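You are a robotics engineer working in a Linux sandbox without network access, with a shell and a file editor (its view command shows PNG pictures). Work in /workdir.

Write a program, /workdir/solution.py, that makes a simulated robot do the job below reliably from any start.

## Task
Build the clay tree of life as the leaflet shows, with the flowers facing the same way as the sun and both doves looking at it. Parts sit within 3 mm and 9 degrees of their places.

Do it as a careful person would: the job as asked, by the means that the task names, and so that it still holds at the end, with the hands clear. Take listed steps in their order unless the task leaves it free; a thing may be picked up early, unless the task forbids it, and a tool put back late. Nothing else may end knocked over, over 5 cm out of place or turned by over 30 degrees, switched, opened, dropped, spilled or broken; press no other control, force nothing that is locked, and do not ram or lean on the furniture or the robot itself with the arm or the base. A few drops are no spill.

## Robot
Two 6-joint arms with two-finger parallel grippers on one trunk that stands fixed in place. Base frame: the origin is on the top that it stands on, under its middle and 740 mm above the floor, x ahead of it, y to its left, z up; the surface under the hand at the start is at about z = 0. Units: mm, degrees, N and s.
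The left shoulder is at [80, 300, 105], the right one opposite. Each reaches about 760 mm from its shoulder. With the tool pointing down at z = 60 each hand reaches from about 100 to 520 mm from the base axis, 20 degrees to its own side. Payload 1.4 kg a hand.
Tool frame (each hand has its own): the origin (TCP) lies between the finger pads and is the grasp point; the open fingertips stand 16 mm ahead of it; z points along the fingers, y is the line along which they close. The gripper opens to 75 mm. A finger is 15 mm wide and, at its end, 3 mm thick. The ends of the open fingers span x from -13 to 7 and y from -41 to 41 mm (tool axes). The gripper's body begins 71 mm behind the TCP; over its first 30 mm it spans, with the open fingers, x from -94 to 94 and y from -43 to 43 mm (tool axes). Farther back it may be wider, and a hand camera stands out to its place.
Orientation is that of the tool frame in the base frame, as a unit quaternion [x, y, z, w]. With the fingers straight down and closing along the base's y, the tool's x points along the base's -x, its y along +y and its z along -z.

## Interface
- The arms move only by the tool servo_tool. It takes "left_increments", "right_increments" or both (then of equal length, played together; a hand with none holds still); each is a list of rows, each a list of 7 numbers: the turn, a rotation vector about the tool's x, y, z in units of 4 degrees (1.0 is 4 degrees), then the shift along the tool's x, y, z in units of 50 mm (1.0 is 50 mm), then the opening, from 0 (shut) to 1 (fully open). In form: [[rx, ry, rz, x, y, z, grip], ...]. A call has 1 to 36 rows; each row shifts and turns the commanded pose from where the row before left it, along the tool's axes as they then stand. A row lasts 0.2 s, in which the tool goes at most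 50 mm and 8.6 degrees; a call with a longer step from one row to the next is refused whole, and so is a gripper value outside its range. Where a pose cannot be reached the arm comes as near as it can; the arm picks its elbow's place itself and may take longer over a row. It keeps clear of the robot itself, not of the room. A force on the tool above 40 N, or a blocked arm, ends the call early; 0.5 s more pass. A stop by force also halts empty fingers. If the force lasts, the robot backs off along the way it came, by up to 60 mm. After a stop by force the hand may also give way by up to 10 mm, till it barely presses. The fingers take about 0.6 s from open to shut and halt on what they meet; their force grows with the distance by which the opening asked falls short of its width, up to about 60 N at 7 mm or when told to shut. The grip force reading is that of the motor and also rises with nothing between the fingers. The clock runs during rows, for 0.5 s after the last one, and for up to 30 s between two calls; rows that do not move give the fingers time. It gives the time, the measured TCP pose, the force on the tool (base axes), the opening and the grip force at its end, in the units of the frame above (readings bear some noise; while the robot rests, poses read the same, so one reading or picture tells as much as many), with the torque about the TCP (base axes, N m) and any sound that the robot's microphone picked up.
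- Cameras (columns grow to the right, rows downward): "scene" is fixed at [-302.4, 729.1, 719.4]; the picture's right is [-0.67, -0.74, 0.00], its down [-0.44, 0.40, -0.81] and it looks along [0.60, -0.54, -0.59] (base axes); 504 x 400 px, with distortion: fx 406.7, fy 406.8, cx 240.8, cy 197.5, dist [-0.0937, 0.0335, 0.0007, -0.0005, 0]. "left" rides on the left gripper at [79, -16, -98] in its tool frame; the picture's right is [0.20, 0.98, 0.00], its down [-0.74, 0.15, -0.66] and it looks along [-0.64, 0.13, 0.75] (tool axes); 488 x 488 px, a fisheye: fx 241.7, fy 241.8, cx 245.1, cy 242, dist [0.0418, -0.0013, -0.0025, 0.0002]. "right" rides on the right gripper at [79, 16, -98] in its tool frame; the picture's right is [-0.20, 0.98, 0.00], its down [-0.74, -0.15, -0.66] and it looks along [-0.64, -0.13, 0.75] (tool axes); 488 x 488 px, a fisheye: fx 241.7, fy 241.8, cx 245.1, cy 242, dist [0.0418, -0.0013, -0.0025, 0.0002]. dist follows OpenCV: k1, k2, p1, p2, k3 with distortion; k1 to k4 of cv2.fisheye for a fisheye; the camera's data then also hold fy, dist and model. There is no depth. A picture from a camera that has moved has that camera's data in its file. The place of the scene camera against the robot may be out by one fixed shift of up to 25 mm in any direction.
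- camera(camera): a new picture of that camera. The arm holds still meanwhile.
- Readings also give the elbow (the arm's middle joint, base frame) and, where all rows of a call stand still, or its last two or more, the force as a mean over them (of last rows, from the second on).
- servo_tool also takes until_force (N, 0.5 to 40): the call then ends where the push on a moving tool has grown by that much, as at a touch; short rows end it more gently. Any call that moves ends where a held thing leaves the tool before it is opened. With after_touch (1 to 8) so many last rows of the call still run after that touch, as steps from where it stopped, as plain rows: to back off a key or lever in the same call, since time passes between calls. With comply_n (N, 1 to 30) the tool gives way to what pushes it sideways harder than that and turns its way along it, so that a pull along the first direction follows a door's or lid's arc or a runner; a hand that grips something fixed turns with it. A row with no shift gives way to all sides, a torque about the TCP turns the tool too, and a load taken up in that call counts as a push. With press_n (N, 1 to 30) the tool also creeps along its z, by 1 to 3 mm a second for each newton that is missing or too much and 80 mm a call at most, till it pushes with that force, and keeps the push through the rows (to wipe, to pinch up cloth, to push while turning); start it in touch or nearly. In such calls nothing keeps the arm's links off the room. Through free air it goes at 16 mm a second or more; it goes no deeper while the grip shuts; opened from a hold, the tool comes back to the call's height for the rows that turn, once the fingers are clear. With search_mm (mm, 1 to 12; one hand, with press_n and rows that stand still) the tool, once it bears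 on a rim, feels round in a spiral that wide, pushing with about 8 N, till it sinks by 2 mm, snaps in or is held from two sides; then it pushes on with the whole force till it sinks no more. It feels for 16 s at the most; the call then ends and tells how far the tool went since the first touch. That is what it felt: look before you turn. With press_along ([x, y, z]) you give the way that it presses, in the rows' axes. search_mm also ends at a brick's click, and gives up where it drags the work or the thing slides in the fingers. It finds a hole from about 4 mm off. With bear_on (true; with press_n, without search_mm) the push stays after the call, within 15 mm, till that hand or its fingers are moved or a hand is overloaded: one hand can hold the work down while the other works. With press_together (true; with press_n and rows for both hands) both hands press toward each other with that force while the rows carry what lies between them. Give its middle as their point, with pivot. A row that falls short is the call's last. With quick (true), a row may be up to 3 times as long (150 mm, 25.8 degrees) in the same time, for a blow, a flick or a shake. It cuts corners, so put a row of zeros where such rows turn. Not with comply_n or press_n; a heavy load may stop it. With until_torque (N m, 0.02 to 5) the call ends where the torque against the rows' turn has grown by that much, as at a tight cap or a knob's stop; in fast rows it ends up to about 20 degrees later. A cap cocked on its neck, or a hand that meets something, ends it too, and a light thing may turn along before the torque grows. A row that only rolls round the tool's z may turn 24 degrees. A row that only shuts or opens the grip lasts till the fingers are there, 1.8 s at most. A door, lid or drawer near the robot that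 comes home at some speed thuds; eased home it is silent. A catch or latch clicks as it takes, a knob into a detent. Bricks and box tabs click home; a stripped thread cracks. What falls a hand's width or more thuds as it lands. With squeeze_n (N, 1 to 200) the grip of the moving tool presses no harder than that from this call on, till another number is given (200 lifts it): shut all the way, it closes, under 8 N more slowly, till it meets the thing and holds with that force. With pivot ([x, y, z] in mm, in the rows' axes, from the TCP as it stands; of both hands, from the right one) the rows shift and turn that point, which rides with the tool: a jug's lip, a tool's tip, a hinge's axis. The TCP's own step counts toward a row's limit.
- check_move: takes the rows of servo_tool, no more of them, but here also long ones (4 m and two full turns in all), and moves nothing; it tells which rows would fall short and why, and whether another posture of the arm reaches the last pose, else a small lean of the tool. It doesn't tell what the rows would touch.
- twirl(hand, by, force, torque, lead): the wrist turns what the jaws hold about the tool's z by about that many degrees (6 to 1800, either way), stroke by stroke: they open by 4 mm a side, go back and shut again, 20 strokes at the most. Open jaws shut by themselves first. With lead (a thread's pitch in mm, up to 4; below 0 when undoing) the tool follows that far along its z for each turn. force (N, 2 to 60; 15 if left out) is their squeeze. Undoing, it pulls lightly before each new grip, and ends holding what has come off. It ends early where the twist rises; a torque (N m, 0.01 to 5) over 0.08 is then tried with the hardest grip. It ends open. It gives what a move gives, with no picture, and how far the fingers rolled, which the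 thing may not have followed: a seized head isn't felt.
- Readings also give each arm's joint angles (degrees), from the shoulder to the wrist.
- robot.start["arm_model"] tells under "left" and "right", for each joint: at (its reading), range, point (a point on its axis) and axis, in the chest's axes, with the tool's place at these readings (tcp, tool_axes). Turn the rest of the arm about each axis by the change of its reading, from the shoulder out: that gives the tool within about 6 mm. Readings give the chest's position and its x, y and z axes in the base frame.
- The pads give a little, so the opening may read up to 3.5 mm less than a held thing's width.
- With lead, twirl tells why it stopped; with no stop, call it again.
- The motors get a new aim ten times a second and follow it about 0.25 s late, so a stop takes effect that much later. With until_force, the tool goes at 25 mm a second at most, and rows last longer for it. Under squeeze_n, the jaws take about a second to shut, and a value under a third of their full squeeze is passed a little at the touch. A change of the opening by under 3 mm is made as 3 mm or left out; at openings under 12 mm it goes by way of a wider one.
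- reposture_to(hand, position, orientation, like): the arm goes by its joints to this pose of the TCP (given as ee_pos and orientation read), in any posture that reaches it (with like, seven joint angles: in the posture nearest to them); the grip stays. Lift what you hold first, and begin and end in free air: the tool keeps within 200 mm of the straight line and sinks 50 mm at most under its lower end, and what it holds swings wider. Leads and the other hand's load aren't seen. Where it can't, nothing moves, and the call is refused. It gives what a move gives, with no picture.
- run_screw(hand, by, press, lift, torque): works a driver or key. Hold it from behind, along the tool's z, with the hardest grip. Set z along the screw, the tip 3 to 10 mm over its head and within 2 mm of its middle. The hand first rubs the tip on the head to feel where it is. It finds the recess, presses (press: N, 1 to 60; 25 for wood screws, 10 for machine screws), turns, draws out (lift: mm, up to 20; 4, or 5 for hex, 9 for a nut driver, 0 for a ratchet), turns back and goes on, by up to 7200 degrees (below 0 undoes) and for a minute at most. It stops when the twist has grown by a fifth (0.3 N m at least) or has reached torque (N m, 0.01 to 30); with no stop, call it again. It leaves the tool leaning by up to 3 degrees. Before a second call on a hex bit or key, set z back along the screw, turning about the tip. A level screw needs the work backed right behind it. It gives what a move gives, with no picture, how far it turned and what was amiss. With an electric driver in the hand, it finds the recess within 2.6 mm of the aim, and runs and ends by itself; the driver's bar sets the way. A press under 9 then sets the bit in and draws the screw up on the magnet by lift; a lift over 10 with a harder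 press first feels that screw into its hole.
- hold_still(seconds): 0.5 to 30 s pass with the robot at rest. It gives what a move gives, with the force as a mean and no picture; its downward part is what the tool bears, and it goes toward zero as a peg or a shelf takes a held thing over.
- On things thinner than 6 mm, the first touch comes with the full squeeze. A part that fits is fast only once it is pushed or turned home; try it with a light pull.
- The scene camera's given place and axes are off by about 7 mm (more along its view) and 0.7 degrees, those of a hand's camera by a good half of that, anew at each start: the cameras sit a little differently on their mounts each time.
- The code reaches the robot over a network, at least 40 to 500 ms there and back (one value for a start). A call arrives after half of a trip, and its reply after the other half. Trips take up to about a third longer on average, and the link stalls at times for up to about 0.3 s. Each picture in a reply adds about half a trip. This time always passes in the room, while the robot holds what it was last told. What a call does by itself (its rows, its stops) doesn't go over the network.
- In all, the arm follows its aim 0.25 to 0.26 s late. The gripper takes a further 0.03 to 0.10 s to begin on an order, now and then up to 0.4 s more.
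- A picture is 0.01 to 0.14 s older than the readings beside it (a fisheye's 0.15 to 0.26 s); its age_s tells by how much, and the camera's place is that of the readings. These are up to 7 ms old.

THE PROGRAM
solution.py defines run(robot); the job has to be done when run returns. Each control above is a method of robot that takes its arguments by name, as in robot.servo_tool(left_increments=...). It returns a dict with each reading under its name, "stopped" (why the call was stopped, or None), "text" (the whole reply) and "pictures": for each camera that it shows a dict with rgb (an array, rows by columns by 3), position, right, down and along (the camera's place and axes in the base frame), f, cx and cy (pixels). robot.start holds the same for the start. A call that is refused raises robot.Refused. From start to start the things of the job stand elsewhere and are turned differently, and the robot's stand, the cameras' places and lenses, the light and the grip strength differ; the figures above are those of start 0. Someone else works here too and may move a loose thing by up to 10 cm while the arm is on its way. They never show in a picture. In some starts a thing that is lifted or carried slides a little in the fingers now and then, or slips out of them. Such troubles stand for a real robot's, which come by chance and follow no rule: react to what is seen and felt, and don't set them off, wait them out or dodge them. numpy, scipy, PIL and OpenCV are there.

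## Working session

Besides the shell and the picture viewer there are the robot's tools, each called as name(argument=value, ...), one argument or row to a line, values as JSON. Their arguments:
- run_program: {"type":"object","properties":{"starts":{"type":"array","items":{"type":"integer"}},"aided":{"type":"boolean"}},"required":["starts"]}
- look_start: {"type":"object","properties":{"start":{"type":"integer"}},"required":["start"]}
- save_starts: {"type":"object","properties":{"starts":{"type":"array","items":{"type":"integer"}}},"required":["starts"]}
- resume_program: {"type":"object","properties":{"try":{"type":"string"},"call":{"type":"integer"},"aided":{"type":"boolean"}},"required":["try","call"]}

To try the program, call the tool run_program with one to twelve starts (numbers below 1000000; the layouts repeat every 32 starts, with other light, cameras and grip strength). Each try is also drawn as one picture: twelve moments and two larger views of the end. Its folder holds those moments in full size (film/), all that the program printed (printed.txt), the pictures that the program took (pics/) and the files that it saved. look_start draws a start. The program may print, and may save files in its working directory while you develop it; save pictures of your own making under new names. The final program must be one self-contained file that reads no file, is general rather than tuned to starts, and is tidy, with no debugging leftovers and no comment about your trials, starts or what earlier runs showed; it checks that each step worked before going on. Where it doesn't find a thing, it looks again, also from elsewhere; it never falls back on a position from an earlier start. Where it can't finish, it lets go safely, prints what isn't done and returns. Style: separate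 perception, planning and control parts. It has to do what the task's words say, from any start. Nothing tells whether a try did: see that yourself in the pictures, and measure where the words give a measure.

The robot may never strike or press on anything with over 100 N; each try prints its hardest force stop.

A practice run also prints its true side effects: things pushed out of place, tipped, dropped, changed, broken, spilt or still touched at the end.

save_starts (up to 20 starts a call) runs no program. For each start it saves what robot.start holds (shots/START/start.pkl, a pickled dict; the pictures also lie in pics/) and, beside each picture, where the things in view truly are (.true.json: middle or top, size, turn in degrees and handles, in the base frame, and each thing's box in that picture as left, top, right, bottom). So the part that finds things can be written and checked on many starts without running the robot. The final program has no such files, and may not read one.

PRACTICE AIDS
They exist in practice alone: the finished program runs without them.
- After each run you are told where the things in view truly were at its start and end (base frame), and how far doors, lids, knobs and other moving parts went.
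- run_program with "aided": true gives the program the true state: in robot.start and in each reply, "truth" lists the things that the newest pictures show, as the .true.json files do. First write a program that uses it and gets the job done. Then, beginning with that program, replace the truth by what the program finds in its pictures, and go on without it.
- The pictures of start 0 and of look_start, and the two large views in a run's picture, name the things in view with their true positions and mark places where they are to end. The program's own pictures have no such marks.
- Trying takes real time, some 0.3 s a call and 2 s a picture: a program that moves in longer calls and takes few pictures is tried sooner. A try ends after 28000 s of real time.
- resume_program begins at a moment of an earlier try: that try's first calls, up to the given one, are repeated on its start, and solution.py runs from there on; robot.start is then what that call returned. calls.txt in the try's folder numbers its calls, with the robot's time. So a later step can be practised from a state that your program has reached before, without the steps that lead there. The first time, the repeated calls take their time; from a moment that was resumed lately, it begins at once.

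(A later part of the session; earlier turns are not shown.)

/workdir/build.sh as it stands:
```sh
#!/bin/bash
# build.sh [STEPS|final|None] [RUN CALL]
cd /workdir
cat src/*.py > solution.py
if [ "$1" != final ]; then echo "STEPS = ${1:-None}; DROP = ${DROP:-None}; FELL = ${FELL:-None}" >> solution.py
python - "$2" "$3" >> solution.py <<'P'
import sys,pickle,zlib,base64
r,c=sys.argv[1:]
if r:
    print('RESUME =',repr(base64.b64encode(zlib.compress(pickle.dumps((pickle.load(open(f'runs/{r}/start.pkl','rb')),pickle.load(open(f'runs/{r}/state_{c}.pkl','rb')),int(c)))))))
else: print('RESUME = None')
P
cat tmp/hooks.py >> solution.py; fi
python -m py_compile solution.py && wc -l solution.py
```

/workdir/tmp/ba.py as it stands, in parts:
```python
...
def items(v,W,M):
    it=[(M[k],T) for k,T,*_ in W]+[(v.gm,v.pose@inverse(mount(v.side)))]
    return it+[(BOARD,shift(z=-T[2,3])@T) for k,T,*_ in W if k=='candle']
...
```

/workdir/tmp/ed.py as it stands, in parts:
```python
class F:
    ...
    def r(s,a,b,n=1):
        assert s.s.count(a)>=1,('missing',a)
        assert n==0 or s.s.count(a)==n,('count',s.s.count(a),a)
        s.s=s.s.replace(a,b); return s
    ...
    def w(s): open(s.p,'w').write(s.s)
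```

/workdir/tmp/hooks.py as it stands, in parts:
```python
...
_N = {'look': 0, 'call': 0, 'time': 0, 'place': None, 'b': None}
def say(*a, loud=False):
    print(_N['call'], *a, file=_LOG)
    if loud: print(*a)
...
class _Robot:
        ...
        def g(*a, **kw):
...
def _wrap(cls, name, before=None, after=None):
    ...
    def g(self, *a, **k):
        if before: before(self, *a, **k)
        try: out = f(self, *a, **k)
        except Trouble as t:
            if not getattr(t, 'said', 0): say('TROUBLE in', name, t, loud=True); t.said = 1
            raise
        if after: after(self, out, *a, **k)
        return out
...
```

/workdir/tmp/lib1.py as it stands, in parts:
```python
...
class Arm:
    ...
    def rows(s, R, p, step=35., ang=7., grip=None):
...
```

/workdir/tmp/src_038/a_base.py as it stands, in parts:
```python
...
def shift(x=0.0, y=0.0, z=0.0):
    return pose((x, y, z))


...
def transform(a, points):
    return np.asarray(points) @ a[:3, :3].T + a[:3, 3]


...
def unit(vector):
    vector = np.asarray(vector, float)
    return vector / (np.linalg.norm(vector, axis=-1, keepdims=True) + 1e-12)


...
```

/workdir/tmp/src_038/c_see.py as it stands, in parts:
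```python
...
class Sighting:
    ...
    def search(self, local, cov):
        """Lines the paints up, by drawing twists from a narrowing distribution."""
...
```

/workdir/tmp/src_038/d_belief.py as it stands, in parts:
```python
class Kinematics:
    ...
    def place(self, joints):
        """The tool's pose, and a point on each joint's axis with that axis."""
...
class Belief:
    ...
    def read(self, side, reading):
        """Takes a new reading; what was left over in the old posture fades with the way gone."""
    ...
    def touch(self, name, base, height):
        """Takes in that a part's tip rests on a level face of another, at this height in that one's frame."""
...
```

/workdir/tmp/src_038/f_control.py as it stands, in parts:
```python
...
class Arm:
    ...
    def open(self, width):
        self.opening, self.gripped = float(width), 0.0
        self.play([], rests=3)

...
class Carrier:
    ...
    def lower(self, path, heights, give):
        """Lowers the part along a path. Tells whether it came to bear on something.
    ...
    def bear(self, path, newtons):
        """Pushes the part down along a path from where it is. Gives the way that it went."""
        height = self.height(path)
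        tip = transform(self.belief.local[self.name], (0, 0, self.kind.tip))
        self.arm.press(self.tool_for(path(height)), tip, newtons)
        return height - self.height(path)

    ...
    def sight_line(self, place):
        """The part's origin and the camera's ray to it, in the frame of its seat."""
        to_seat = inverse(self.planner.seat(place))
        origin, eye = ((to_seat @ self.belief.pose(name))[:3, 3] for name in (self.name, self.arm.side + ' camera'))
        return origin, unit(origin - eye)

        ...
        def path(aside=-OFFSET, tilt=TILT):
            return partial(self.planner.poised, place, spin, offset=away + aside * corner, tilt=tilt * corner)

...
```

```bash
cd /workdir; cat > tmp/s3.py <<'E'
import sys,glob,re,collections,numpy as np
st=collections.defaultdict(list)
for run in sys.argv[1:]:
  for d in sorted(glob.glob(f'runs/{run}_*')):
    L=open(d+'/log.txt').read().split('\n'); i=0; kind=None
    while i<len(L):
        l=L[i]
        m=re.match(r'\d+ FILL (.*?) \[(.*?)\]',l)
        if m: kind=m.group(1)+' '+','.join(str(int(float(x))) for x in m.group(2).split()[:2]); n=0
        if re.match(r'\d+ dip$',l):
            j=i
            while j<len(L) and not re.match(r'\d+ (lower|TROUBLE)',L[j]): j+=1
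            k=j+1; rows=[]; looks=0
            while k<len(L) and not re.match(r'\d+ (push_home|TROUBLE)',L[k]):
                m=re.search(r'lag (\S+) F (\S+) w \S+ tip (\S+) lean (\S+)',L[k])
                if m: rows.append([[float(x) for x in g.split(',')] for g in m.groups()])
                looks+=' look ' in L[k]
                k+=1
            while k<len(L) and 'LEFT' not in L[k]: k+=1
            if k<len(L) and rows:
                left=float(L[k].split()[2]); st[kind].append((d[-11:],n,len(rows),left,[r[2][2] for r in rows],looks))
            n+=1
        i+=1
for k,v in st.items():
    f=[x for x in v if x[1]==0]
    print(k,len(f),'fail',sum(x[3]>4 for x in f),'rows',sorted(collections.Counter(x[2] for x in f).items()),'end z %.1f'%np.median([x[4][-1] for x in f]),'looks',sum(x[5] for x in f))
import os
if os.environ.get('K'):
    for k,v in st.items():
        if re.match(os.environ['K'],k):
            for x in v:
                if x[1]==0: print(k,x[0],x[3],x[4])
E
K='candle' python tmp/s3.py 035 038; grep -h PLACED runs/038_start7[0-2]/log.txt | cut -c1-150; sed -n 1,75p src/b_shapes.py
```

```text
apple 62,0 24 fail 0 rows [(7, 12), (8, 2), (9, 6), (10, 2), (11, 2)] end z -5.8 looks 0
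apple -62,0 24 fail 0 rows [(7, 13), (8, 3), (9, 3), (10, 1), (11, 3), (13, 1)] end z -5.3 looks 0
pink flower 0,80 24 fail 2 rows [(7, 9), (8, 1), (9, 8), (11, 2), (12, 1), (13, 2), (14, 1)] end z -7.2 looks 0
pink flower 0,-80 24 fail 0 rows [(7, 18), (8, 2), (9, 2), (10, 1), (13, 1)] end z -6.7 looks 0
candle 0,123 24 fail 5 rows [(6, 5), (7, 11), (8, 3), (9, 1), (11, 2), (12, 2)] end z -7.7 looks 0
candle 0,-123 23 fail 0 rows [(7, 4), (8, 3), (9, 1), (11, 2), (12, 4), (13, 2), (14, 4), (15, 3)] end z -7.2 looks 0
yellow flower -31,52 23 fail 0 rows [(7, 17), (8, 5), (11, 1)] end z -6.3 looks 0
yellow flower -31,-52 23 fail 0 rows [(7, 15), (8, 1), (9, 4), (11, 2), (13, 1)] end z -8.0 looks 0
blue flower 31,52 23 fail 0 rows [(6, 1), (7, 14), (8, 3), (9, 4), (10, 1)] end z -7.9 looks 0
blue flower 31,-52 23 fail 0 rows [(6, 1), (7, 17), (8, 3), (10, 1), (15, 1)] end z -6.0 looks 0
dove 0,54 23 fail 1 rows [(6, 2), (7, 12), (8, 5), (9, 2), (10, 1), (11, 1)] end z -8.3 looks 0
dove 0,-54 23 fail 0 rows [(7, 8), (8, 2), (9, 2), (10, 3), (11, 3), (12, 3), (13, 2)] end z -6.2 looks 0
candle 0,123 035_start52 0.0 [1.5, 0.3, -0.5, -1.2, -5.1, -7.0, -7.0]
candle 0,123 035_start53 -0.2 [2.5, 2.1, -1.4, -5.3, -6.8, -7.0]
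candle 0,123 035_start54 -0.3 [0.5, 0.2, -1.2, -1.7, -2.8, -2.9, -4.3, -4.4, -3.8, -5.6, -7.4, -10.6]
candle 0,123 035_start55 0.7 [2.2, 0.1, -0.3, -1.5, -1.8, -4.4, -6.9, -7.9, -8.2]
candle 0,123 035_start56 -0.1 [1.9, 1.6, -1.1, -4.1, -4.5, -4.6]
candle 0,123 035_start57 -0.0 [3.9, -0.6, -1.3, -1.6, -2.2, -3.6, -3.6, -3.7, -6.6, -7.4, -9.1]
candle 0,123 035_start58 -0.6 [2.4, 2.7, -0.6, -2.8, -5.5, -6.2, -6.2]
candle 0,123 035_start59 -0.2 [5.7, -0.6, -1.3, -2.7, -3.5, -5.7, -8.2]
candle 0,123 035_start60 15.8 [2.7, -0.0, -0.9, -1.9, -2.7, -3.8, -3.0]
candle 0,123 035_start61 -0.2 [1.2, 1.1, 0.2, -5.3, -7.9, -9.5]
candle 0,123 035_start62 16.1 [4.4, -0.4, -1.8, -2.2, -3.9, -4.1, -3.9]
candle 0,123 035_start63 -0.5 [1.3, 1.0, -0.0, -1.4, -1.9, -3.6, -3.8, -3.8, -6.2, -8.0, -9.9]
candle 0,123 038_start64 -0.0 [4.0, 2.2, -2.7, -8.2, -11.6, -12.9]
candle 0,123 038_start65 -0.4 [2.3, 2.3, -2.4, -5.4, -6.3, -6.5]
candle 0,123 038_start66 -0.0 [2.0, 2.8, -1.0, -3.1, -5.0, -7.0, -7.8]
candle 0,123 038_start67 16.3 [2.8, 0.7, -0.9, -2.0, -2.6, -3.6, -3.4]
candle 0,123 038_start68 -0.0 [2.4, -0.9, -1.9, -2.3, -2.8, -3.0, -3.8, -3.7, -3.8, -5.6, -9.8, -12.4]
candle 0,123 038_start69 16.5 [4.6, -1.0, -2.1, -3.2, -3.8, -4.2, -3.8]
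candle 0,123 038_start70 -0.4 [1.2, 1.0, 0.7, -3.9, -8.2, -10.9, -13.1]
candle 0,123 038_start71 0.2 [2.5, 1.6, -0.4, -2.3, -3.5, -5.9, -7.7]
candle 0,123 038_start72 -0.3 [1.4, 0.9, 1.4, -0.6, -2.2, -4.2, -4.6, -3.4]
candle 0,123 038_start73 -0.4 [2.7, 0.7, -0.3, -1.1, -3.4, -8.0, -10.6, -12.0]
candle 0,123 038_start74 0.1 [1.9, 0.4, -0.7, -1.8, -2.3, -5.3, -7.1, -7.6]
candle 0,123 038_start75 16.4 [5.4, 0.0, -1.1, -1.8, -3.1, -3.9, -4.0]
candle 0,-123 035_start52 -0.2 [2.7, 0.1, -1.3, -1.6, -2.7, -2.9, -3.3, -3.0, -2.8, -3.6, -4.1, -3.8, -3.2, -5.2, -6.1]
candle 0,-123 035_start53 0.1 [2.5, 0.8, -0.7, -1.3, -3.0, -3.1, -3.1, -3.2, -3.0, -3.4, -3.3, -2.5, -4.3, -5.8]
candle 0,-123 035_start54 0.0 [2.6, -0.4, -1.9, -2.1, -3.1, -3.4, -3.4, -3.2, -3.2, -4.2, -4.2, -4.8, -6.5, -7.3]
candle 0,-123 035_start55 1.0 [2.4, 1.4, -0.2, -1.5, -2.5, -3.0, -4.6, -5.3]
candle 0,-123 035_start56 0.1 [2.3, 1.4, -0.9, -2.8, -4.8, -6.7, -7.7]
candle 0,-123 035_start57 -0.1 [3.1, 0.4, 0.1, -1.7, -3.0, -4.3, -5.9, -6.6]
candle 0,-123 035_start58 0.0 [2.0, 1.2, 0.5, -2.6, -4.5, -5.8, -7.7, -8.2]
candle 0,-123 035_start59 -0.2 [3.0, -0.8, -2.0, -3.2, -4.0, -6.0, -7.4]
candle 0,-123 035_start60 0.1 [3.1, -0.6, -1.1, -2.5, -3.1, -3.6, -3.7, -3.5, -3.3, -4.0, -4.3, -4.5, -4.3, -5.5, -7.4]
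candle 0,-123 035_start61 0.7 [2.7, 0.2, -0.9, -1.3, -2.2, -2.6, -2.4, -3.1, -4.1, -5.0, -6.5, -7.2]
candle 0,-123 035_start62 0.1 [2.7, -0.1, -1.1, -2.2, -2.5, -3.2, -3.3, -3.1, -3.0, -4.5, -6.2, -6.8]
candle 0,-123 035_start63 -0.1 [3.5, -1.4, -2.1, -4.4, -4.7, -4.9, -6.9]
candle 0,-123 038_start64 0.9 [3.0, 0.7, 0.4, -2.0, -2.6, -2.5, -2.7, -3.7, -4.3, -5.0, -6.5, -8.7]
candle 0,-123 038_start65 -0.0 [2.5, -0.7, -1.9, -2.6, -2.9, -3.5, -3.6, -3.8, -3.4, -4.3, -5.0, -6.8, -9.2]
candle 0,-123 038_start66 -0.0 [1.6, 0.1, -0.9, -2.1, -2.7, -3.3, -3.6, -3.5, -3.2, -4.1, -5.1, -6.5, -7.4]
candle 0,-123 038_start68 0.2 [2.8, -0.2, -1.7, -2.8, -3.1, -3.3, -3.9, -3.7, -3.0, -3.7, -3.8, -3.8, -3.5, -4.5, -4.8]
candle 0,-123 038_start69 0.3 [2.9, 0.3, -0.7, -1.3, -2.5, -2.8, -3.1, -3.3, -3.8, -3.6, -3.3, -2.1, -2.0, -2.3]
candle 0,-123 038_start70 0.0 [2.1, 0.6, -0.7, -2.1, -2.6, -3.1, -3.1, -2.8, -2.7, -3.0, -2.6, -2.5, -3.3, -5.2]
candle 0,-123 038_start71 -0.4 [2.3, 0.1, -1.0, -2.3, -3.2, -4.0, -4.2]
candle 0,-123 038_start72 -0.3 [0.7, 0.3, -0.3, -1.0, -2.6, -3.5, -4.7, -6.9, -7.7]
candle 0,-123 038_start73 0.2 [1.7, 0.6, -0.2, -2.3, -2.8, -3.4, -3.6, -3.2, -4.0, -4.8, -6.3, -8.0]
candle 0,-123 038_start74 -0.2 [2.4, 1.0, -0.9, -1.4, -2.3, -3.3, -3.3, -4.2, -5.1, -6.3, -7.4]
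candle 0,-123 038_start75 0.3 [1.2, 0.6, 0.3, -0.9, -0.8, -0.8, -0.4, -0.2, -0.2, -0.4, -1.0]
83 PLACED green bough 1 [-0.1  0.   0.2] [-0.1  0.2 -0.5] holder [-0.   0.2  0.6] 
120 PLACED apple 1 [ 0.  -0.1  0. ] [0.1 0.3 0.1] holder [ 0.1 -0.  -0.1] 
154 PLACED apple 2 [-0.1  0.1  0.3] [-0.4 -0.2  0.4] holder [ 0.7 -0.4 -0.2] 
194 PLACED pink flower 2 [-0.2 -0.   0.5] [-1.2 -0.2  0.3] holder [ 0.  -0.1 -0.3] 
239 PLACED pink flower 1 [-0.1  0.   0.1] [0.1 0.  0.8] holder [-0.1  0.  -0.1] 
275 PLACED candle 1 [-0.1  0.1  0.3] [ 0.   0.3 -0.1] holder [ 0.1 -0.2 -0.2] 
323 PLACED candle 2 [-0.3  0.1  0. ] [-0.5  0.   0.1] holder [ 0.  0. -0.] 
376 PLACED bead 1 [ 0.4 -0.  -0. ] [ -1.    1.3 -90.2] holder [ 0.2  0.2 -0. ] 
425 PLACED teal bough 1 [-0.1 -0.2 -0.1] [-0.1  0.  -1.2] holder [ 0.2  0.3 -0.3] 
461 PLACED yellow flower 1 [0.1 0.1 0.6] [-0.2  0.8 -0.1] holder [-0.1 -0.6 -0. ] 
494 PLACED yellow flower 2 [ 0.1 -0.1  0. ] [ 1.9  1.  -0.9] holder [ 0.2 -0.5 -0. ] 
535 PLACED blue flower 2 [ 0.  -0.   0.3] [0.4 0.2 0.6] holder [ 0.1 -0.1  0.2] 
571 PLACED blue flower 1 [0.  0.  0.3] [ 0.6  0.3 -0.7] holder [ 0.4 -0.   0.1] 
612 PLACED bead 2 [-0.1 -0.   0.1] [ -0.4  -0.6 -30.6] holder [-0.   0.2 -0.2] 
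653 PLACED crown 1 [ 0.1 -0.   0.3] [ 0.1  0.6 -0.6] holder [-0.   0.2 -0.1] 
690 PLACED dove 1 [-0.  -0.  -0.4] [-2.1  0.2 -0.8] holder [-0.1 -0.  -0. ] 
729 PLACED dove 2 [ 0.1 -0.1  1.1] [-0.6 -0.   0.1] holder [ 0.6 -0.1  0.2] 
101 PLACED green bough 1 [0.2 0.  0.3] [ 0.1 -0.1  0.9] holder [-0.1  0.1 -0.8] 
141 PLACED apple 1 [-0.  0. -0.] [-0.3 -0.1  0.6] holder [-0.   0.1  0.7] 
181 PLACED apple 2 [ 0.3 -0.4  0.3] [-0.2  0.5  0.2] holder [-0.  -0.1 -0. ] 
221 PLACED pink flower 2 [-0.1  0.   0.2] [ 0.4  0.1 -1. ] holder [ 0.1  0.1 -0.2] 
260 PLACED pink flower 1 [-0.  -0.2  0.7] [ 2.5 -0.2 -1. ] holder [ 0.   0.  -0.1] 
304 PLACED candle 2 [-0.  -0.1  0.2] [ 0.   0.3 -0.1] holder [ 0.1 -0.2 -0.6] 
345 PLACED candle 1 [-0.1  0.1  0.2] [-0.3  0.2  0.1] holder [ 0.1 -0.2 -0.1] 
402 PLACED bead 1 [0.1 0.1 0.1] [ -0.6   0.4 -89.6] holder [ 0.1  0.1 -0.1] 
450 PLACED teal bough 1 [ 0.1  0.  -0.1] [-0.2 -0.1  0. ] holder [ 0.1  0.1 -0.3] 
491 PLACED yellow flower 2 [0.1 0.1 0.3] [-0.1  0.6  0.6] holder [-0.2 -0.1 -0.2] 
526 PLACED yellow flower 1 [ 0.2 -0.1  0.2] [ 1.8  0.5 -1.2] holder [-0.  -0.3 -0. ] 
564 PLACED blue flower 2 [-0.3  0.1  0.5] [-1.2 -0.  -0.6] holder [-0.3 -0.1 -0.3] 
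602 PLACED blue flower 1 [-0.1 -0.   0.2] [-0.5  0.3  0.3] holder [ 0.  -0.1 -0. ] 
645 PLACED bead 2 [ 0.1 -0.1  0.5] [-0.5 -1.6  0.2] holder [ 0.   0.2 -0.2] 
684 PLACED crown 1 [0.1 0.1 0.4] [-0.1  0.2 -0.5] holder [ 0.1  0.1 -0.3] 
736 PLACED dove 2 [-0.1 -0.  -0.3] [-2.2  1.1  0.5] holder [-0.4  0.1  0.1] 
779 PLACED dove 1 [-0.1 -0.1  0.9] [-0.6 -0.4  0.1] holder [ 0.3 -0.2  0.4] 
74 PLACED green bough 1 [ 0.  -0.1  0.2] [-0.   0.2 -0.8] holder [-0.1  0.1  0.3] 
109 PLACED apple 2 [-0.1 -0.1 -0.2] [-0.2  0.4  0.2] holder [ 0.1 -0.1 -0.2] 
148 PLACED apple 1 [-0. -0.  0.] [-0.6 -0.5  0. ] holder [ 0.4 -0.2 -0. ] 
190 PLACED pink flower 2 [-0.2  0.   0.2] [-0.5 -0.1 -0.2] holder [ 0.   0.  -0.2] 
233 PLACED pink flower 1 [ 0.1 -0.1  0.6] [ 2.9 -0.2 -0.3] holder [-0.1  0.1  0. ] 
275 PLACED candle 1 [0.  0.1 0.3] [0.  0.2 0.1] holder [ 0.1 -0.2 -0.1] 
315 PLACED candle 2 [0.  0.1 0.2] [-0.3  0.4  0.1] holder [ 0.1 -0.3 -0.2] 
373 PLACED bead 1 [ 0.3 -0.1  0. ] [  -1.1    0.5 -104.6] holder [ 0.1  0.1 -0.2] 
422 PLACED teal bough 1 [ 0.1 -0.2  0. ] [-0.2 -0.1 -0. ] holder [ 0.1  0.2 -0.4] 
462 PLACED yellow flower 2 [ 0.2 -0.1  0.2] [ 0.3  0.9 -2.1] holder [ 0.2 -0.6 -0.1] 
498 PLACED yellow flower 1 [ 0.  -0.1  0.1] [ 2.5  0.6 -1. ] holder [ 0.4 -0.4  0.1] 
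533 PLACED blue flower 2 [-0.1 -0.1 -0.1] [-1.   0.   0.1] holder [0.6 0.3 0.2] 
566 PLACED blue flower 1 [-0.5  0.1  0.3] [-0.5  0.4  0.3] holder [ 0.4 -0.   0.1] 
614 PLACED bead 2 [-0.1  0.1  0.1] [-0.5 -1.5  0.3] holder [-0.   0.2 -0.4] 
657 PLACED crown 1 [-0.  -0.1  0.2] [ 0.1  0.3 -0.1] holder [ 0.   0.2 -0.4] 
699 PLACED dove 2 [ 0.1 -0.  -0.3] [-2.1  0.5  0.2] holder [-0.2 -0.1 -0.2] 
745 PLACED dove 1 [ 0.2 -0.   0.8] [-0.6 -0.8 -0.3] holder [ 0.4 -0.  -0.4] 


FOOT_TOP, POST_TOP, HUB, BEAD, SUN, SLAB, PEG = 34.2, 170.0, 26.0, 32.0, 52.2, 10.8, 13.7
SOCKET_TOP, SOCKET_SEAT, CUP_TOP, CUP_FLOOR, BOUGH_BOARD, FIGURE_BOARD = 32.3, 32.9, 48.0, 33.3, 9.0, 22.0
LONG_ARM, SHORT_ARM, CUP_ARM, TEAL_ARM, CROWN_ARM = 80.1, 62.1, 123.2, (31.1, 52.1), 54.2


def socket(x, y):
    return lathe([(0, 11.2), (7.3, 11.2), (9.4, 14), (9.4, SOCKET_TOP), (-3.3, SOCKET_TOP), (-3.3, 17), (0, 17)],
                 [YELLOW] * 4 + [HOLE] * 2, shift(x, y))


def hub(colour):
    return lathe([(-5.3, 0), (17.8, 0), (17.8, HUB), (-5.3, HUB), (-5.3, 0)], [colour] * 3 + [HOLE], size=32)


def twig(x, y, colour):
    reach = np.hypot(x, y)
    path = [(15, 6.5), (reach / 2, 6.5), (reach - 10, 6.5), (reach - 3.5, 5.5), (reach, 15)]
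    return branch(path, 6.2, colour, turn(z=np.degrees(np.arctan2(-x, y))))


def faces(radius, colour, thickness, height):
    return [spot(radius, colour, shift(k * thickness / 2, 0, height) @ turn(y=k * 90)) for k in (1, -1)]


def foot_skins():
    dots = [spot(7.8, (WHITE, YELLOW, PINK)[k % 3], turn(z=-15 - 30 * k) @ shift(60.95, 0, 19.6) @ turn(y=28.6))
            for k in range(12)]
    shaft = [(-5.0, z) for z in np.linspace(FOOT_TOP - 0.5, POST_TOP - 1.5, 10)]
    return [lathe([(0, 0), (72, 0), (72, 13.5), (49.3, 25.9), (18, FOOT_TOP), (0, FOOT_TOP)], BLUE, size=48),
            lathe([(0, FOOT_TOP - 0.5), *shaft, (-3.9, POST_TOP), (0, POST_TOP)], STEEL, size=4), *dots]


def green_skins():
    skins = [hub(GREEN)]
    path = [(y, 6.4) for y in (15, 35, 55, 75, 95, 108)] + [(120.5, 12.5), (123.2, 17.8), (123.2, 33)]
    cup = [(0, 31.5), (7, 31.5), (12, 32), (12, CUP_TOP), (7.5, CUP_TOP), (7.5, CUP_FLOOR), (0, CUP_FLOOR)]
    for k in (1, -1):
        skins += [socket(0, k * LONG_ARM), socket(k * SHORT_ARM, 0), twig(k * SHORT_ARM, 0, GREEN),
                  lathe(cup, PINK, shift(0, k * CUP_ARM)), branch(path, 6.2, GREEN, turn(z=90 - 90 * k))]
    return skins


def teal_skins():
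    ends = [(a * TEAL_ARM[0], b * TEAL_ARM[1]) for a in (1, -1) for b in (1, -1)]
    return [hub(TEAL)] + [socket(*end) for end in ends] + [twig(*end, TEAL) for end in ends]


def crown_skins():
    cap = lathe([(0, 24), (-5.3, 24), (-5.3, 0), (18, 0), (18, HUB), (0, HUB)], [HOLE] * 2 + [PURPLE] * 3, size=32)
    sun = [slab(rosette(12, 21.15, 3.9, SUN, 0, 72), SLAB, YELLOW), *faces(12.8, ORANGE, SLAB, SUN)]
    ends = (CROWN_ARM, -CROWN_ARM)
    return [cap] + sun + [socket(0, y) for y in ends] + [twig(0, y, PURPLE) for y in ends]


def bead_skins():
    return [lathe([(7.8, 0), (16.1, 0), (19.3, 6), (19.7, 16), (19.3, 26), (16.1, BEAD), (7.8, BEAD), (7.8, 0)],
                  [ORANGE] * 6 + [HOLE], size=32)]


def collar():
    return lathe([(0, 0), (7.5, 0), (7.5, 2.9), (5.2, 6.8), (0, 6.8)], GREEN)


def flower_skins(colour):
    return [collar(), slab(rosette(8, 9.7, 5.95, 20.9, 0, 64), SLAB, colour),
            *faces(6.35, WHITE, SLAB + 0.8, 20.9), *faces(3.2, ORANGE, SLAB + 2, 20.9)]


def apple_skins():
    profile = [(0, 7.6), (9.25, 7.6), (12, 10.3), (14.5, 18.1), (13.55, 26), (8.9, 31.3), (0, 30.3)]
    return [collar(), lathe(profile, RED)]
```

```bash
cd /workdir; K='pink flower 0,80|dove 0,54' python tmp/s3.py 026 035 038 | tail -72
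```

```text
dove 0,-54 35 fail 0 rows [(7, 10), (8, 5), (9, 4), (10, 3), (11, 3), (12, 6), (13, 3), (14, 1)] end z -5.9 looks 0
pink flower 0,80 026_start40 1.1 [4.2, 0.2, -1.5, -2.0, -2.9, -5.0, -6.1]
pink flower 0,80 026_start41 0.9 [2.6, -0.4, -1.5, -2.2, -4.4, -5.3, -6.3]
pink flower 0,80 026_start42 1.2 [3.4, 0.5, -0.0, -2.0, -3.6, -5.1, -6.5]
pink flower 0,80 026_start43 0.9 [2.1, 0.0, -1.2, -2.0, -3.4, -4.9, -6.3]
pink flower 0,80 026_start44 1.0 [3.5, -0.2, -1.3, -2.1, -3.5, -4.3, -5.6]
pink flower 0,80 026_start45 1.0 [1.7, 0.8, 0.1, -1.2, -2.1, -3.3, -3.5, -4.0, -5.4, -5.7]
pink flower 0,80 026_start46 0.9 [3.8, 0.3, -1.2, -2.4, -3.4, -4.5, -5.8]
pink flower 0,80 026_start47 1.1 [3.1, -0.1, -1.2, -1.7, -2.7, -5.1, -6.1]
pink flower 0,80 026_start48 0.6 [1.0, 0.4, -0.4, -1.4, -3.4, -5.6, -6.1]
pink flower 0,80 026_start49 1.0 [3.7, 0.5, -1.1, -1.7, -2.1, -4.2, -5.5, -7.5, -8.7]
pink flower 0,80 026_start50 1.0 [3.6, 0.2, -0.9, -1.8, -2.7, -4.8, -5.5]
pink flower 0,80 026_start51 0.9 [3.6, 0.5, -1.2, -1.6, -2.6, -5.4, -7.5]
pink flower 0,80 035_start52 1.0 [2.1, 0.9, -0.3, -1.1, -1.7, -1.8, -2.2, -3.4, -4.5, -6.0, -6.5]
pink flower 0,80 035_start53 1.0 [3.9, 0.1, -2.0, -3.1, -4.5, -6.0, -7.5]
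pink flower 0,80 035_start54 1.0 [1.2, 0.8, -0.3, -0.7, -0.2, 0.3, 0.6, 1.4, 1.1, 1.2, 0.5, 0.3]
pink flower 0,80 035_start55 1.1 [2.8, 0.6, -0.2, -2.2, -2.5, -3.4, -5.3, -7.2, -7.9]
pink flower 0,80 035_start56 0.7 [2.9, 0.9, -1.0, -2.1, -2.9, -3.8, -3.6]
pink flower 0,80 035_start57 1.0 [3.3, 0.3, -0.8, -1.2, -2.1, -3.7, -4.9, -6.9, -8.4]
pink flower 0,80 035_start58 0.9 [3.9, 0.2, -0.3, -0.9, -0.9, -0.9, -0.7, -2.1, -2.9, -3.0, -2.5, -0.7, -2.1, -3.4]
pink flower 0,80 035_start59 0.8 [1.9, 0.2, -1.4, -1.5, -3.6, -4.2, -5.2]
pink flower 0,80 035_start60 0.7 [3.1, 1.4, 0.1, -1.2, -2.0, -2.8, -5.0, -5.5]
pink flower 0,80 035_start61 1.1 [3.5, -0.6, -1.0, -1.3, -2.6, -3.2, -5.2, -7.5, -9.5]
pink flower 0,80 035_start62 12.5 [1.4, 0.4, -0.1, -1.4, -2.2, -2.8, -2.7, -1.9, -1.1, -0.1, -0.2, -0.9, -0.3]
pink flower 0,80 035_start63 1.1 [3.1, 0.0, -1.0, -2.1, -3.9, -5.6, -7.4]
pink flower 0,80 038_start64 12.4 [2.6, 1.5, 0.8, 1.1, 0.5, -0.3, -0.6, -1.2, -1.2, -1.2, -1.2]
pink flower 0,80 038_start65 0.9 [3.8, -0.6, -0.9, -1.4, -2.0, -3.3, -5.2, -8.0, -10.3]
pink flower 0,80 038_start66 1.0 [3.0, 0.7, -0.2, -1.2, -1.7, -3.8, -4.7, -5.9, -6.8]
pink flower 0,80 038_start67 0.9 [2.4, 0.4, -1.1, -2.4, -4.2, -5.8, -7.0]
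pink flower 0,80 038_start68 1.6 [4.2, 0.5, -0.3, -0.6, -0.4, -0.6, -1.3, -1.4, -1.8, -1.1, -0.3, -1.7, -3.8]
pink flower 0,80 038_start69 0.9 [2.7, -0.2, -1.4, -2.4, -4.7, -5.9, -7.8]
pink flower 0,80 038_start70 0.9 [3.3, -0.1, -1.4, -1.8, -2.4, -3.0, -5.7, -8.5, -10.5]
pink flower 0,80 038_start71 0.7 [2.8, -0.6, -1.3, -2.7, -5.0, -6.3, -8.3]
pink flower 0,80 038_start72 1.0 [2.5, -0.1, -0.6, -1.6, -4.0, -5.5, -5.7]
pink flower 0,80 038_start73 1.0 [2.7, 0.2, -0.9, -2.1, -2.3, -4.3, -5.1, -6.6, -7.9]
pink flower 0,80 038_start74 1.1 [3.1, 0.4, -0.9, -1.2, -1.6, -3.9, -5.5, -7.5, -8.9]
pink flower 0,80 038_start75 1.1 [3.1, -0.6, -0.7, -2.5, -4.9, -5.4, -7.5]
dove 0,54 026_start40 0.1 [0.4, 0.7, 0.7, -0.2, -0.6, -1.5, -1.5, -3.1, -6.2, -7.8]
dove 0,54 026_start41 -0.3 [3.1, 0.8, -0.4, -1.3, -2.9, -3.1, -6.2, -7.6, -7.6]
dove 0,54 026_start42 -0.6 [4.1, -0.6, -1.1, -2.1, -2.9, -3.3, -6.0, -9.2, -11.1]
dove 0,54 026_start43 0.4 [2.2, -0.1, -1.1, -2.2, -3.0, -4.2, -4.3]
dove 0,54 026_start44 -0.1 [2.7, 0.3, -0.4, -1.7, -2.6, -3.8, -3.5]
dove 0,54 026_start45 -0.3 [3.4, -1.0, -1.0, -2.2, -2.8, -3.1, -5.4, -7.9, -9.1]
dove 0,54 026_start46 0.1 [3.3, 1.8, -1.7, -4.1, -6.9, -8.7, -9.0]
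dove 0,54 026_start47 -0.1 [1.9, 1.0, 0.9, -1.8, -4.1, -6.7, -7.0, -6.9]
dove 0,54 026_start48 0.1 [1.3, 0.2, -0.8, -1.5, -2.2, -4.7, -6.8, -8.2]
dove 0,54 026_start49 -0.1 [3.0, 0.0, -0.7, -1.0, -3.5, -6.3, -8.3, -9.3]
dove 0,54 026_start50 -0.3 [3.2, 2.4, -1.0, -3.6, -5.5, -6.7]
dove 0,54 026_start51 -0.9 [2.6, 2.2, -0.2, -2.3, -6.8, -12.3, -14.4]
dove 0,54 035_start52 -0.3 [2.1, -0.0, -0.9, -1.7, -2.4, -4.0, -3.2]
dove 0,54 035_start53 0.5 [2.0, 1.7, -0.7, -4.0, -7.5, -9.9]
dove 0,54 035_start54 0.0 [1.6, 0.1, -1.0, -1.0, -2.3, -4.4, -6.2, -8.4, -8.5]
dove 0,54 035_start55 -0.3 [3.3, 0.2, -1.4, -2.4, -2.9, -4.0, -5.3]
dove 0,54 035_start56 0.0 [1.1, -0.3, -2.1, -2.6, -3.3, -3.7, -5.6]
dove 0,54 035_start57 -0.2 [0.5, 0.4, -0.5, -1.9, -3.4, -4.3, -6.8]
dove 0,54 035_start58 -0.2 [2.7, -1.6, -1.9, -3.4, -3.7, -5.4, -9.5]
dove 0,54 035_start59 -0.1 [-1.5, 1.2, -1.3, -2.3, -4.5, -5.1, -6.3]
dove 0,54 035_start60 0.4 [2.7, 0.6, -1.2, -1.5, -2.0, -4.4, -6.2, -7.0, -7.7]
dove 0,54 035_start61 -0.0 [1.7, -1.5, -2.7, -3.6, -4.6, -6.3, -7.6]
dove 0,54 035_start62 -0.0 [1.8, 0.3, -0.6, -1.8, -1.9, -5.3, -6.9, -8.0]
dove 0,54 035_start63 0.4 [4.1, -1.4, -1.6, -2.0, -2.4, -3.1, -3.8, -7.4, -11.0, -12.8]
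dove 0,54 038_start64 0.5 [3.1, 0.5, 0.4, -1.4, -2.8, -4.0, -7.3, -11.0]
dove 0,54 038_start65 11.8 [2.7, 2.1, -0.8, -1.5, -1.6, -2.2, -1.9, -1.7, -1.6, -2.5, -2.3]
dove 0,54 038_start66 -0.3 [2.5, 0.1, -1.0, 0.5, -2.2, -5.6, -8.0, -8.9]
dove 0,54 038_start68 -0.2 [2.3, -1.4, -1.8, -3.2, -4.3, -5.3, -9.5]
dove 0,54 038_start69 0.1 [2.9, -0.1, -2.2, -3.6, -3.6, -4.1, -5.3]
dove 0,54 038_start70 0.0 [3.1, 0.2, -0.8, -1.8, -1.9, -4.6, -7.7, -8.7]
dove 0,54 038_start71 -0.1 [1.3, -0.5, -1.3, -3.2, -3.6, -4.8, -9.5]
dove 0,54 038_start72 0.5 [2.1, -0.8, -1.2, -1.8, -5.4, -6.7, -11.8]
dove 0,54 038_start73 -0.1 [2.1, 0.6, -0.5, -0.9, -2.7, -6.6, -9.1, -10.1]
dove 0,54 038_start74 -0.0 [2.2, 1.9, -2.3, -5.4, -6.9, -8.3]
dove 0,54 038_start75 -0.3 [2.9, -0.5, -0.9, -1.1, -4.6, -6.2, -6.1]
```

```bash
cd /workdir; cat > tmp/e1.py <<'E'
import sys; sys.path.insert(0,'/workdir/tmp')
from ed import F
f=F('f_control.py')
f.r('''    def withdraw(self, path, height):
''','''    def come_to_rest(self, path, height, lowest):
        """Lowers the part until it bears a push, since a sticking joint feels like a touch. Tells whether it does."""
        while height > lowest and self.lower(path, np.arange(height, lowest, -1.5), 2.4):
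            if self.bear(path, 4) < 1:
                return True
            height = min(height - 1, self.height(path))
        return False

    def withdraw(self, path, height):
''')
f.r('''        if self.lower(path, np.arange(5, -10, -1.5), 2.4):
''','''        if self.come_to_rest(path, 5, -17):
''')
f.r('''        The aim is so much farther from the camera. Gives the upright path that it ends on.
        """
        away = farther * unit(self.sight_line(place)[1][:2])
''','''        The aim is so much farther from the camera. A long bough rocks away under the peg before it bears.
        Gives the upright path that it ends on.
        """
        away = farther * unit(self.sight_line(place)[1][:2])
        inside = -max(4.5, 0.055 * np.hypot(*place.local[:2, 3]) * bool(place.holder))
''')
f.r('''        if self.lower(path(), (2.5, 0, -1.2, -2.4, -3.6, -4.8), 1.2):
''','''        if self.lower(path(), (2.5, *np.arange(0, inside - 1, -1.2)), 1.2):
''')
f.r('max(self.height(path()) - 2.5, -4.5), 0','max(self.height(path()) - 2.5, inside), 0')
f.w()
E
python tmp/e1.py; cat tmp/ed.py; ./build.sh "[5]" 038_start67 240; awk 'length>120' src/*
```

```text
class F:
    def __init__(s,p): s.p='/workdir/src/'+p if '/' not in p else '/workdir/'+p; s.s=open(s.p).read()
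    def r(s,a,b,n=1):
        assert s.s.count(a)>=1,('missing',a)
        assert n==0 or s.s.count(a)==n,('count',s.s.count(a),a)
        s.s=s.s.replace(a,b); return s
    def cut(s,a,b,new):
        i=s.s.index(a); j=s.s.index(b,i+1) if b else len(s.s); s.s=s.s[:i]+new+s.s[j:]; return s
    def w(s): open(s.p,'w').write(s.s)
2409 solution.py
```

resume_program(
  try="038_start67",
  call=240,
)

```text
start 67: the program ran to its end; ended at 622 s after 48 calls; force stops 0; side effects: none; picture: runs/039_start67/film.png
truly, at the start (base frame, mm): green bough middle [359.0, 389.0, 32.0], turned -88.0 degrees; teal bough middle [222.0, 313.0, 26.0], turned -88.0 degrees; sun crown middle [161.0, 453.0, 48.0], turned -88.0 degrees; orange bead middle [234.0, 499.0, 25.0], turned -88.0 degrees; orange bead middle [237.0, 427.0, 25.0], turned -88.0 degrees; candle middle [387.0, -193.0, 44.0], turned -96.0 degrees; candle middle [371.0, -336.0, 44.0], turned -96.0 degrees; pink flower middle [309.0, -330.0, 34.0], turned -96.0 degrees; pink flower middle [202.0, -173.0, 34.0], turned -96.0 degrees; red clay apple middle [325.0, -186.0, 31.0], turned -96.0 degrees; red clay apple middle [186.0, -316.0, 31.0], turned -96.0 degrees; yellow flower middle [256.0, -251.0, 34.0], turned -96.0 degrees; yellow flower middle [263.0, -180.0, 34.0], turned -96.0 degrees; blue flower middle [194.0, -244.0, 34.0], turned -96.0 degrees; blue flower middle [317.0, -258.0, 34.0], turned -96.0 degrees; white dove middle [379.0, -265.0, 32.0], turned -96.0 degrees
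truly, at the end (base frame, mm): green bough middle [220.0, 90.0, 57.0], turned -90.0 degrees; teal bough middle [222.0, 313.0, 26.0], turned -88.0 degrees; sun crown middle [161.0, 453.0, 48.0], turned -88.0 degrees; orange bead middle [234.0, 499.0, 25.0], turned -88.0 degrees; orange bead middle [237.0, 427.0, 25.0], turned -88.0 degrees; candle middle [387.0, -193.0, 44.0], turned -96.0 degrees; candle middle [220.0, 213.0, 106.0], turned -83.0 degrees; pink flower middle [220.0, 10.0, 79.0], turned -90.0 degrees; pink flower middle [220.0, 170.0, 79.0], turned -90.0 degrees; red clay apple middle [281.0, 90.0, 76.0], turned -90.0 degrees; red clay apple middle [158.0, 90.0, 76.0], turned 90.0 degrees; yellow flower middle [256.0, -251.0, 34.0], turned -96.0 degrees; yellow flower middle [263.0, -180.0, 34.0], turned -96.0 degrees; blue flower middle [194.0, -244.0, 34.0], turned -96.0 degrees; blue flower middle [317.0, -258.0, 34.0], turned -96.0 degrees; white dove middle [379.0, -265.0, 32.0], turned -96.0 degrees
calls 288 looks 14 real 93 cpu 19
```

```bash
cd /workdir; cat build.sh; cat > tmp/e2.py <<'E'
import sys; sys.path.insert(0,'/workdir/tmp')
from ed import F
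f=F('tmp/hooks.py')
f.r('''_wrap(Scout, 'search',''','''def _corrupt(c, place, *a):
    done = _N.setdefault('corrupted', []); key = place.local.tobytes()
    if CORRUPT and key not in done and place.holder:
        done.append(key); b = c.belief; at = b.local[c.name]
        ray = unit(transform(at, c.kind.middle) - b.local[c.arm.side + ' camera'][:3, 3]); mm = CORRUPT * (-1) ** (len(done) + int(_N['call']))
        b.local[c.name] = shift(*mm * ray) @ at; b._frames = {}; say('NOTE corrupt', mm)
_wrap(Carrier, 'plug', _corrupt)
_wrap(Scout, 'search',''')
f.w()
E
python tmp/e2.py; grep -n DROP build.sh
```

```text
#!/bin/bash
# build.sh [STEPS|final|None] [RUN CALL]
cd /workdir
cat src/*.py > solution.py
if [ "$1" != final ]; then echo "STEPS = ${1:-None}; DROP = ${DROP:-None}; FELL = ${FELL:-None}" >> solution.py
python - "$2" "$3" >> solution.py <<'P'
import sys,pickle,zlib,base64
r,c=sys.argv[1:]
if r:
    print('RESUME =',repr(base64.b64encode(zlib.compress(pickle.dumps((pickle.load(open(f'runs/{r}/start.pkl','rb')),pickle.load(open(f'runs/{r}/state_{c}.pkl','rb')),int(c)))))))
else: print('RESUME = None')
P
cat tmp/hooks.py >> solution.py; fi
python -m py_compile solution.py && wc -l solution.py
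5:if [ "$1" != final ]; then echo "STEPS = ${1:-None}; DROP = ${DROP:-None}; FELL = ${FELL:-None}" >> solution.py
```

```bash
cd /workdir; sed -i 's/FELL = ${FELL:-None}"/FELL = ${FELL:-None}; CORRUPT = ${CORRUPT:-0}"/' build.sh; CORRUPT=7 ./build.sh "[0,1,3,4,5,6]"
```

```text
2416 solution.py
```

run_program(
  starts=[67,69,75,62],
)

```text
start 67: the program ran to its end; ended at 769 s after 426 calls; force stops 0; side effects: none; picture: runs/040_start67/film.png
truly, at the start (base frame, mm): green bough middle [359.0, 389.0, 32.0], turned -88.0 degrees; teal bough middle [222.0, 313.0, 26.0], turned -88.0 degrees; sun crown middle [161.0, 453.0, 48.0], turned -88.0 degrees; orange bead middle [234.0, 499.0, 25.0], turned -88.0 degrees; orange bead middle [237.0, 427.0, 25.0], turned -88.0 degrees; candle middle [387.0, -193.0, 44.0], turned -96.0 degrees; candle middle [371.0, -336.0, 44.0], turned -96.0 degrees; pink flower middle [309.0, -330.0, 34.0], turned -96.0 degrees; pink flower middle [202.0, -173.0, 34.0], turned -96.0 degrees; red clay apple middle [325.0, -186.0, 31.0], turned -96.0 degrees; red clay apple middle [186.0, -316.0, 31.0], turned -96.0 degrees; yellow flower middle [256.0, -251.0, 34.0], turned -96.0 degrees; yellow flower middle [263.0, -180.0, 34.0], turned -96.0 degrees; blue flower middle [194.0, -244.0, 34.0], turned -96.0 degrees; blue flower middle [317.0, -258.0, 34.0], turned -96.0 degrees; white dove middle [379.0, -265.0, 32.0], turned -96.0 degrees
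truly, at the end (base frame, mm): green bough middle [218.0, 91.0, 57.0], turned -92.0 degrees; teal bough middle [222.0, 313.0, 26.0], turned -88.0 degrees; sun crown middle [161.0, 453.0, 48.0], turned -88.0 degrees; orange bead middle [234.0, 499.0, 25.0], turned -88.0 degrees; orange bead middle [237.0, 427.0, 25.0], turned -88.0 degrees; candle middle [214.0, -32.0, 106.0], turned -100.0 degrees; candle middle [221.0, 214.0, 106.0], turned -81.0 degrees; pink flower middle [215.0, 11.0, 79.0], turned -92.0 degrees; pink flower middle [220.0, 171.0, 79.0], turned -91.0 degrees; red clay apple middle [280.0, 89.0, 76.0], turned -92.0 degrees; red clay apple middle [186.0, -316.0, 31.0], turned -96.0 degrees; yellow flower middle [256.0, -251.0, 34.0], turned -96.0 degrees; yellow flower middle [263.0, -180.0, 34.0], turned -96.0 degrees; blue flower middle [194.0, -244.0, 34.0], turned -96.0 degrees; blue flower middle [317.0, -258.0, 34.0], turned -96.0 degrees; white dove middle [379.0, -265.0, 32.0], turned -96.0 degrees
calls 426 looks 89 real 727 cpu 139

start 69: the program ran to its end; ended at 1100 s after 607 calls; force stops 0; side effects: none; picture: runs/040_start69/film.png
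truly, at the start (base frame, mm): green bough middle [356.0, 376.0, 32.0], turned -93.0 degrees; teal bough middle [213.0, 313.0, 26.0], turned -93.0 degrees; sun crown middle [165.0, 457.0, 48.0], turned -93.0 degrees; orange bead middle [242.0, 497.0, 25.0], turned -93.0 degrees; orange bead middle [238.0, 425.0, 25.0], turned -93.0 degrees; candle middle [399.0, -209.0, 44.0], turned -102.0 degrees; candle middle [369.0, -349.0, 44.0], turned -102.0 degrees; pink flower middle [309.0, -336.0, 34.0], turned -102.0 degrees; pink flower middle [217.0, -170.0, 34.0], turned -102.0 degrees; red clay apple middle [339.0, -196.0, 31.0], turned -102.0 degrees; red clay apple middle [187.0, -311.0, 31.0], turned -102.0 degrees; yellow flower middle [263.0, -253.0, 34.0], turned -102.0 degrees; yellow flower middle [278.0, -183.0, 34.0], turned -102.0 degrees; blue flower middle [202.0, -240.0, 34.0], turned -102.0 degrees; blue flower middle [324.0, -266.0, 34.0], turned -102.0 degrees; white dove middle [384.0, -279.0, 32.0], turned -102.0 degrees
truly, at the end (base frame, mm): green bough middle [220.0, 91.0, 57.0], turned -90.0 degrees; teal bough middle [213.0, 313.0, 26.0], turned -93.0 degrees; sun crown middle [165.0, 457.0, 48.0], turned -93.0 degrees; candle middle [219.0, -32.0, 106.0], turned -104.0 degrees; candle middle [221.0, 214.0, 106.0], turned -88.0 degrees; pink flower middle [219.0, 11.0, 79.0], turned -90.0 degrees; pink flower middle [220.0, 171.0, 79.0], turned -90.0 degrees; red clay apple middle [281.0, 90.0, 76.0], turned -90.0 degrees; red clay apple middle [187.0, -311.0, 31.0], turned -102.0 degrees; yellow flower middle [263.0, -253.0, 34.0], turned -102.0 degrees; yellow flower middle [278.0, -183.0, 34.0], turned -102.0 degrees; blue flower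 middle [202.0, -240.0, 34.0], turned -102.0 degrees; blue flower middle [324.0, -266.0, 34.0], turned -102.0 degrees; white dove middle [384.0, -279.0, 32.0], turned -102.0 degrees; white dove middle [248.0, -324.0, 32.0], turned -102.0 degrees; bough board middle [286.0, 379.0, 5.0], turned -93.0 degrees
calls 607 looks 111 real 1029 cpu 171

start 75: the program ran to its end; ended at 1012 s after 625 calls; force stops 0; side effects: none; picture: runs/040_start75/film.png
truly, at the start (base frame, mm): green bough middle [360.0, 387.0, 32.0], turned -89.0 degrees; teal bough middle [221.0, 315.0, 26.0], turned -89.0 degrees; sun crown middle [164.0, 456.0, 48.0], turned -89.0 degrees; orange bead middle [238.0, 500.0, 25.0], turned -89.0 degrees; orange bead middle [239.0, 428.0, 25.0], turned -89.0 degrees; candle middle [375.0, -187.0, 44.0], turned -92.0 degrees; candle middle [369.0, -331.0, 44.0], turned -92.0 degrees; pink flower middle [307.0, -329.0, 34.0], turned -92.0 degrees; pink flower middle [190.0, -179.0, 34.0], turned -92.0 degrees; red clay apple middle [314.0, -185.0, 31.0], turned -92.0 degrees; red clay apple middle [183.0, -323.0, 31.0], turned -92.0 degrees; yellow flower middle [248.0, -254.0, 34.0], turned -92.0 degrees; yellow flower middle [252.0, -182.0, 34.0], turned -92.0 degrees; blue flower middle [187.0, -251.0, 34.0], turned -92.0 degrees; blue flower middle [310.0, -257.0, 34.0], turned -92.0 degrees; white dove middle [372.0, -259.0, 32.0], turned -92.0 degrees
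truly, at the end (base frame, mm): green bough middle [219.0, 91.0, 57.0], turned -91.0 degrees; teal bough middle [221.0, 315.0, 26.0], turned -89.0 degrees; sun crown middle [164.0, 456.0, 48.0], turned -89.0 degrees; orange bead middle [238.0, 500.0, 25.0], turned -89.0 degrees; orange bead middle [239.0, 428.0, 25.0], turned -89.0 degrees; candle middle [217.0, -32.0, 106.0], turned -95.0 degrees; candle middle [221.0, 214.0, 106.0], turned -78.0 degrees; pink flower middle [218.0, 11.0, 79.0], turned -91.0 degrees; pink flower middle [220.0, 171.0, 79.0], turned -91.0 degrees; red clay apple middle [281.0, 90.0, 76.0], turned -91.0 degrees; red clay apple middle [183.0, -323.0, 31.0], turned -92.0 degrees; yellow flower middle [248.0, -254.0, 34.0], turned -92.0 degrees; yellow flower middle [252.0, -182.0, 34.0], turned -92.0 degrees; blue flower middle [186.0, -251.0, 34.0], turned -92.0 degrees; blue flower middle [310.0, -257.0, 34.0], turned -92.0 degrees; white dove middle [372.0, -259.0, 32.0], turned -92.0 degrees
calls 625 looks 112 real 977 cpu 171

start 62: the program ran to its end; ended at 1008 s after 552 calls; force stops 0; side effects: none; picture: runs/040_start62/film.png
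truly, at the start (base frame, mm): green bough middle [367.0, 384.0, 32.0], turned -91.0 degrees; teal bough middle [226.0, 316.0, 26.0], turned -91.0 degrees; sun crown middle [173.0, 458.0, 48.0], turned -91.0 degrees; orange bead middle [248.0, 500.0, 25.0], turned -91.0 degrees; orange bead middle [247.0, 428.0, 25.0], turned -91.0 degrees; candle middle [391.0, -191.0, 44.0], turned -94.0 degrees; candle middle [380.0, -334.0, 44.0], turned -94.0 degrees; pink flower middle [318.0, -330.0, 34.0], turned -94.0 degrees; pink flower middle [205.0, -177.0, 34.0], turned -94.0 degrees; red clay apple middle [329.0, -186.0, 31.0], turned -94.0 degrees; red clay apple middle [194.0, -320.0, 31.0], turned -94.0 degrees; yellow flower middle [262.0, -253.0, 34.0], turned -94.0 degrees; yellow flower middle [267.0, -181.0, 34.0], turned -94.0 degrees; blue flower middle [200.0, -248.0, 34.0], turned -94.0 degrees; blue flower middle [323.0, -258.0, 34.0], turned -94.0 degrees; white dove middle [385.0, -263.0, 32.0], turned -94.0 degrees
truly, at the end (base frame, mm): green bough middle [215.0, 92.0, 57.0], turned -94.0 degrees; teal bough middle [226.0, 316.0, 26.0], turned -91.0 degrees; sun crown middle [173.0, 458.0, 48.0], turned -91.0 degrees; orange bead middle [248.0, 500.0, 25.0], turned -91.0 degrees; orange bead middle [247.0, 428.0, 25.0], turned -91.0 degrees; candle middle [205.0, -30.0, 106.0], turned -98.0 degrees; candle middle [224.0, 215.0, 106.0], turned -81.0 degrees; pink flower middle [208.0, 13.0, 79.0], turned -94.0 degrees; pink flower middle [221.0, 172.0, 79.0], turned -94.0 degrees; red clay apple middle [276.0, 88.0, 76.0], turned -94.0 degrees; red clay apple middle [194.0, -320.0, 31.0], turned -94.0 degrees; yellow flower middle [262.0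, -253.0, 34.0], turned -94.0 degrees; yellow flower middle [267.0, -181.0, 34.0], turned -94.0 degrees; blue flower middle [200.0, -248.0, 34.0], turned -94.0 degrees; blue flower middle [323.0, -258.0, 34.0], turned -94.0 degrees; white dove middle [385.0, -263.0, 32.0], turned -94.0 degrees
calls 552 looks 106 real 942 cpu 156
```

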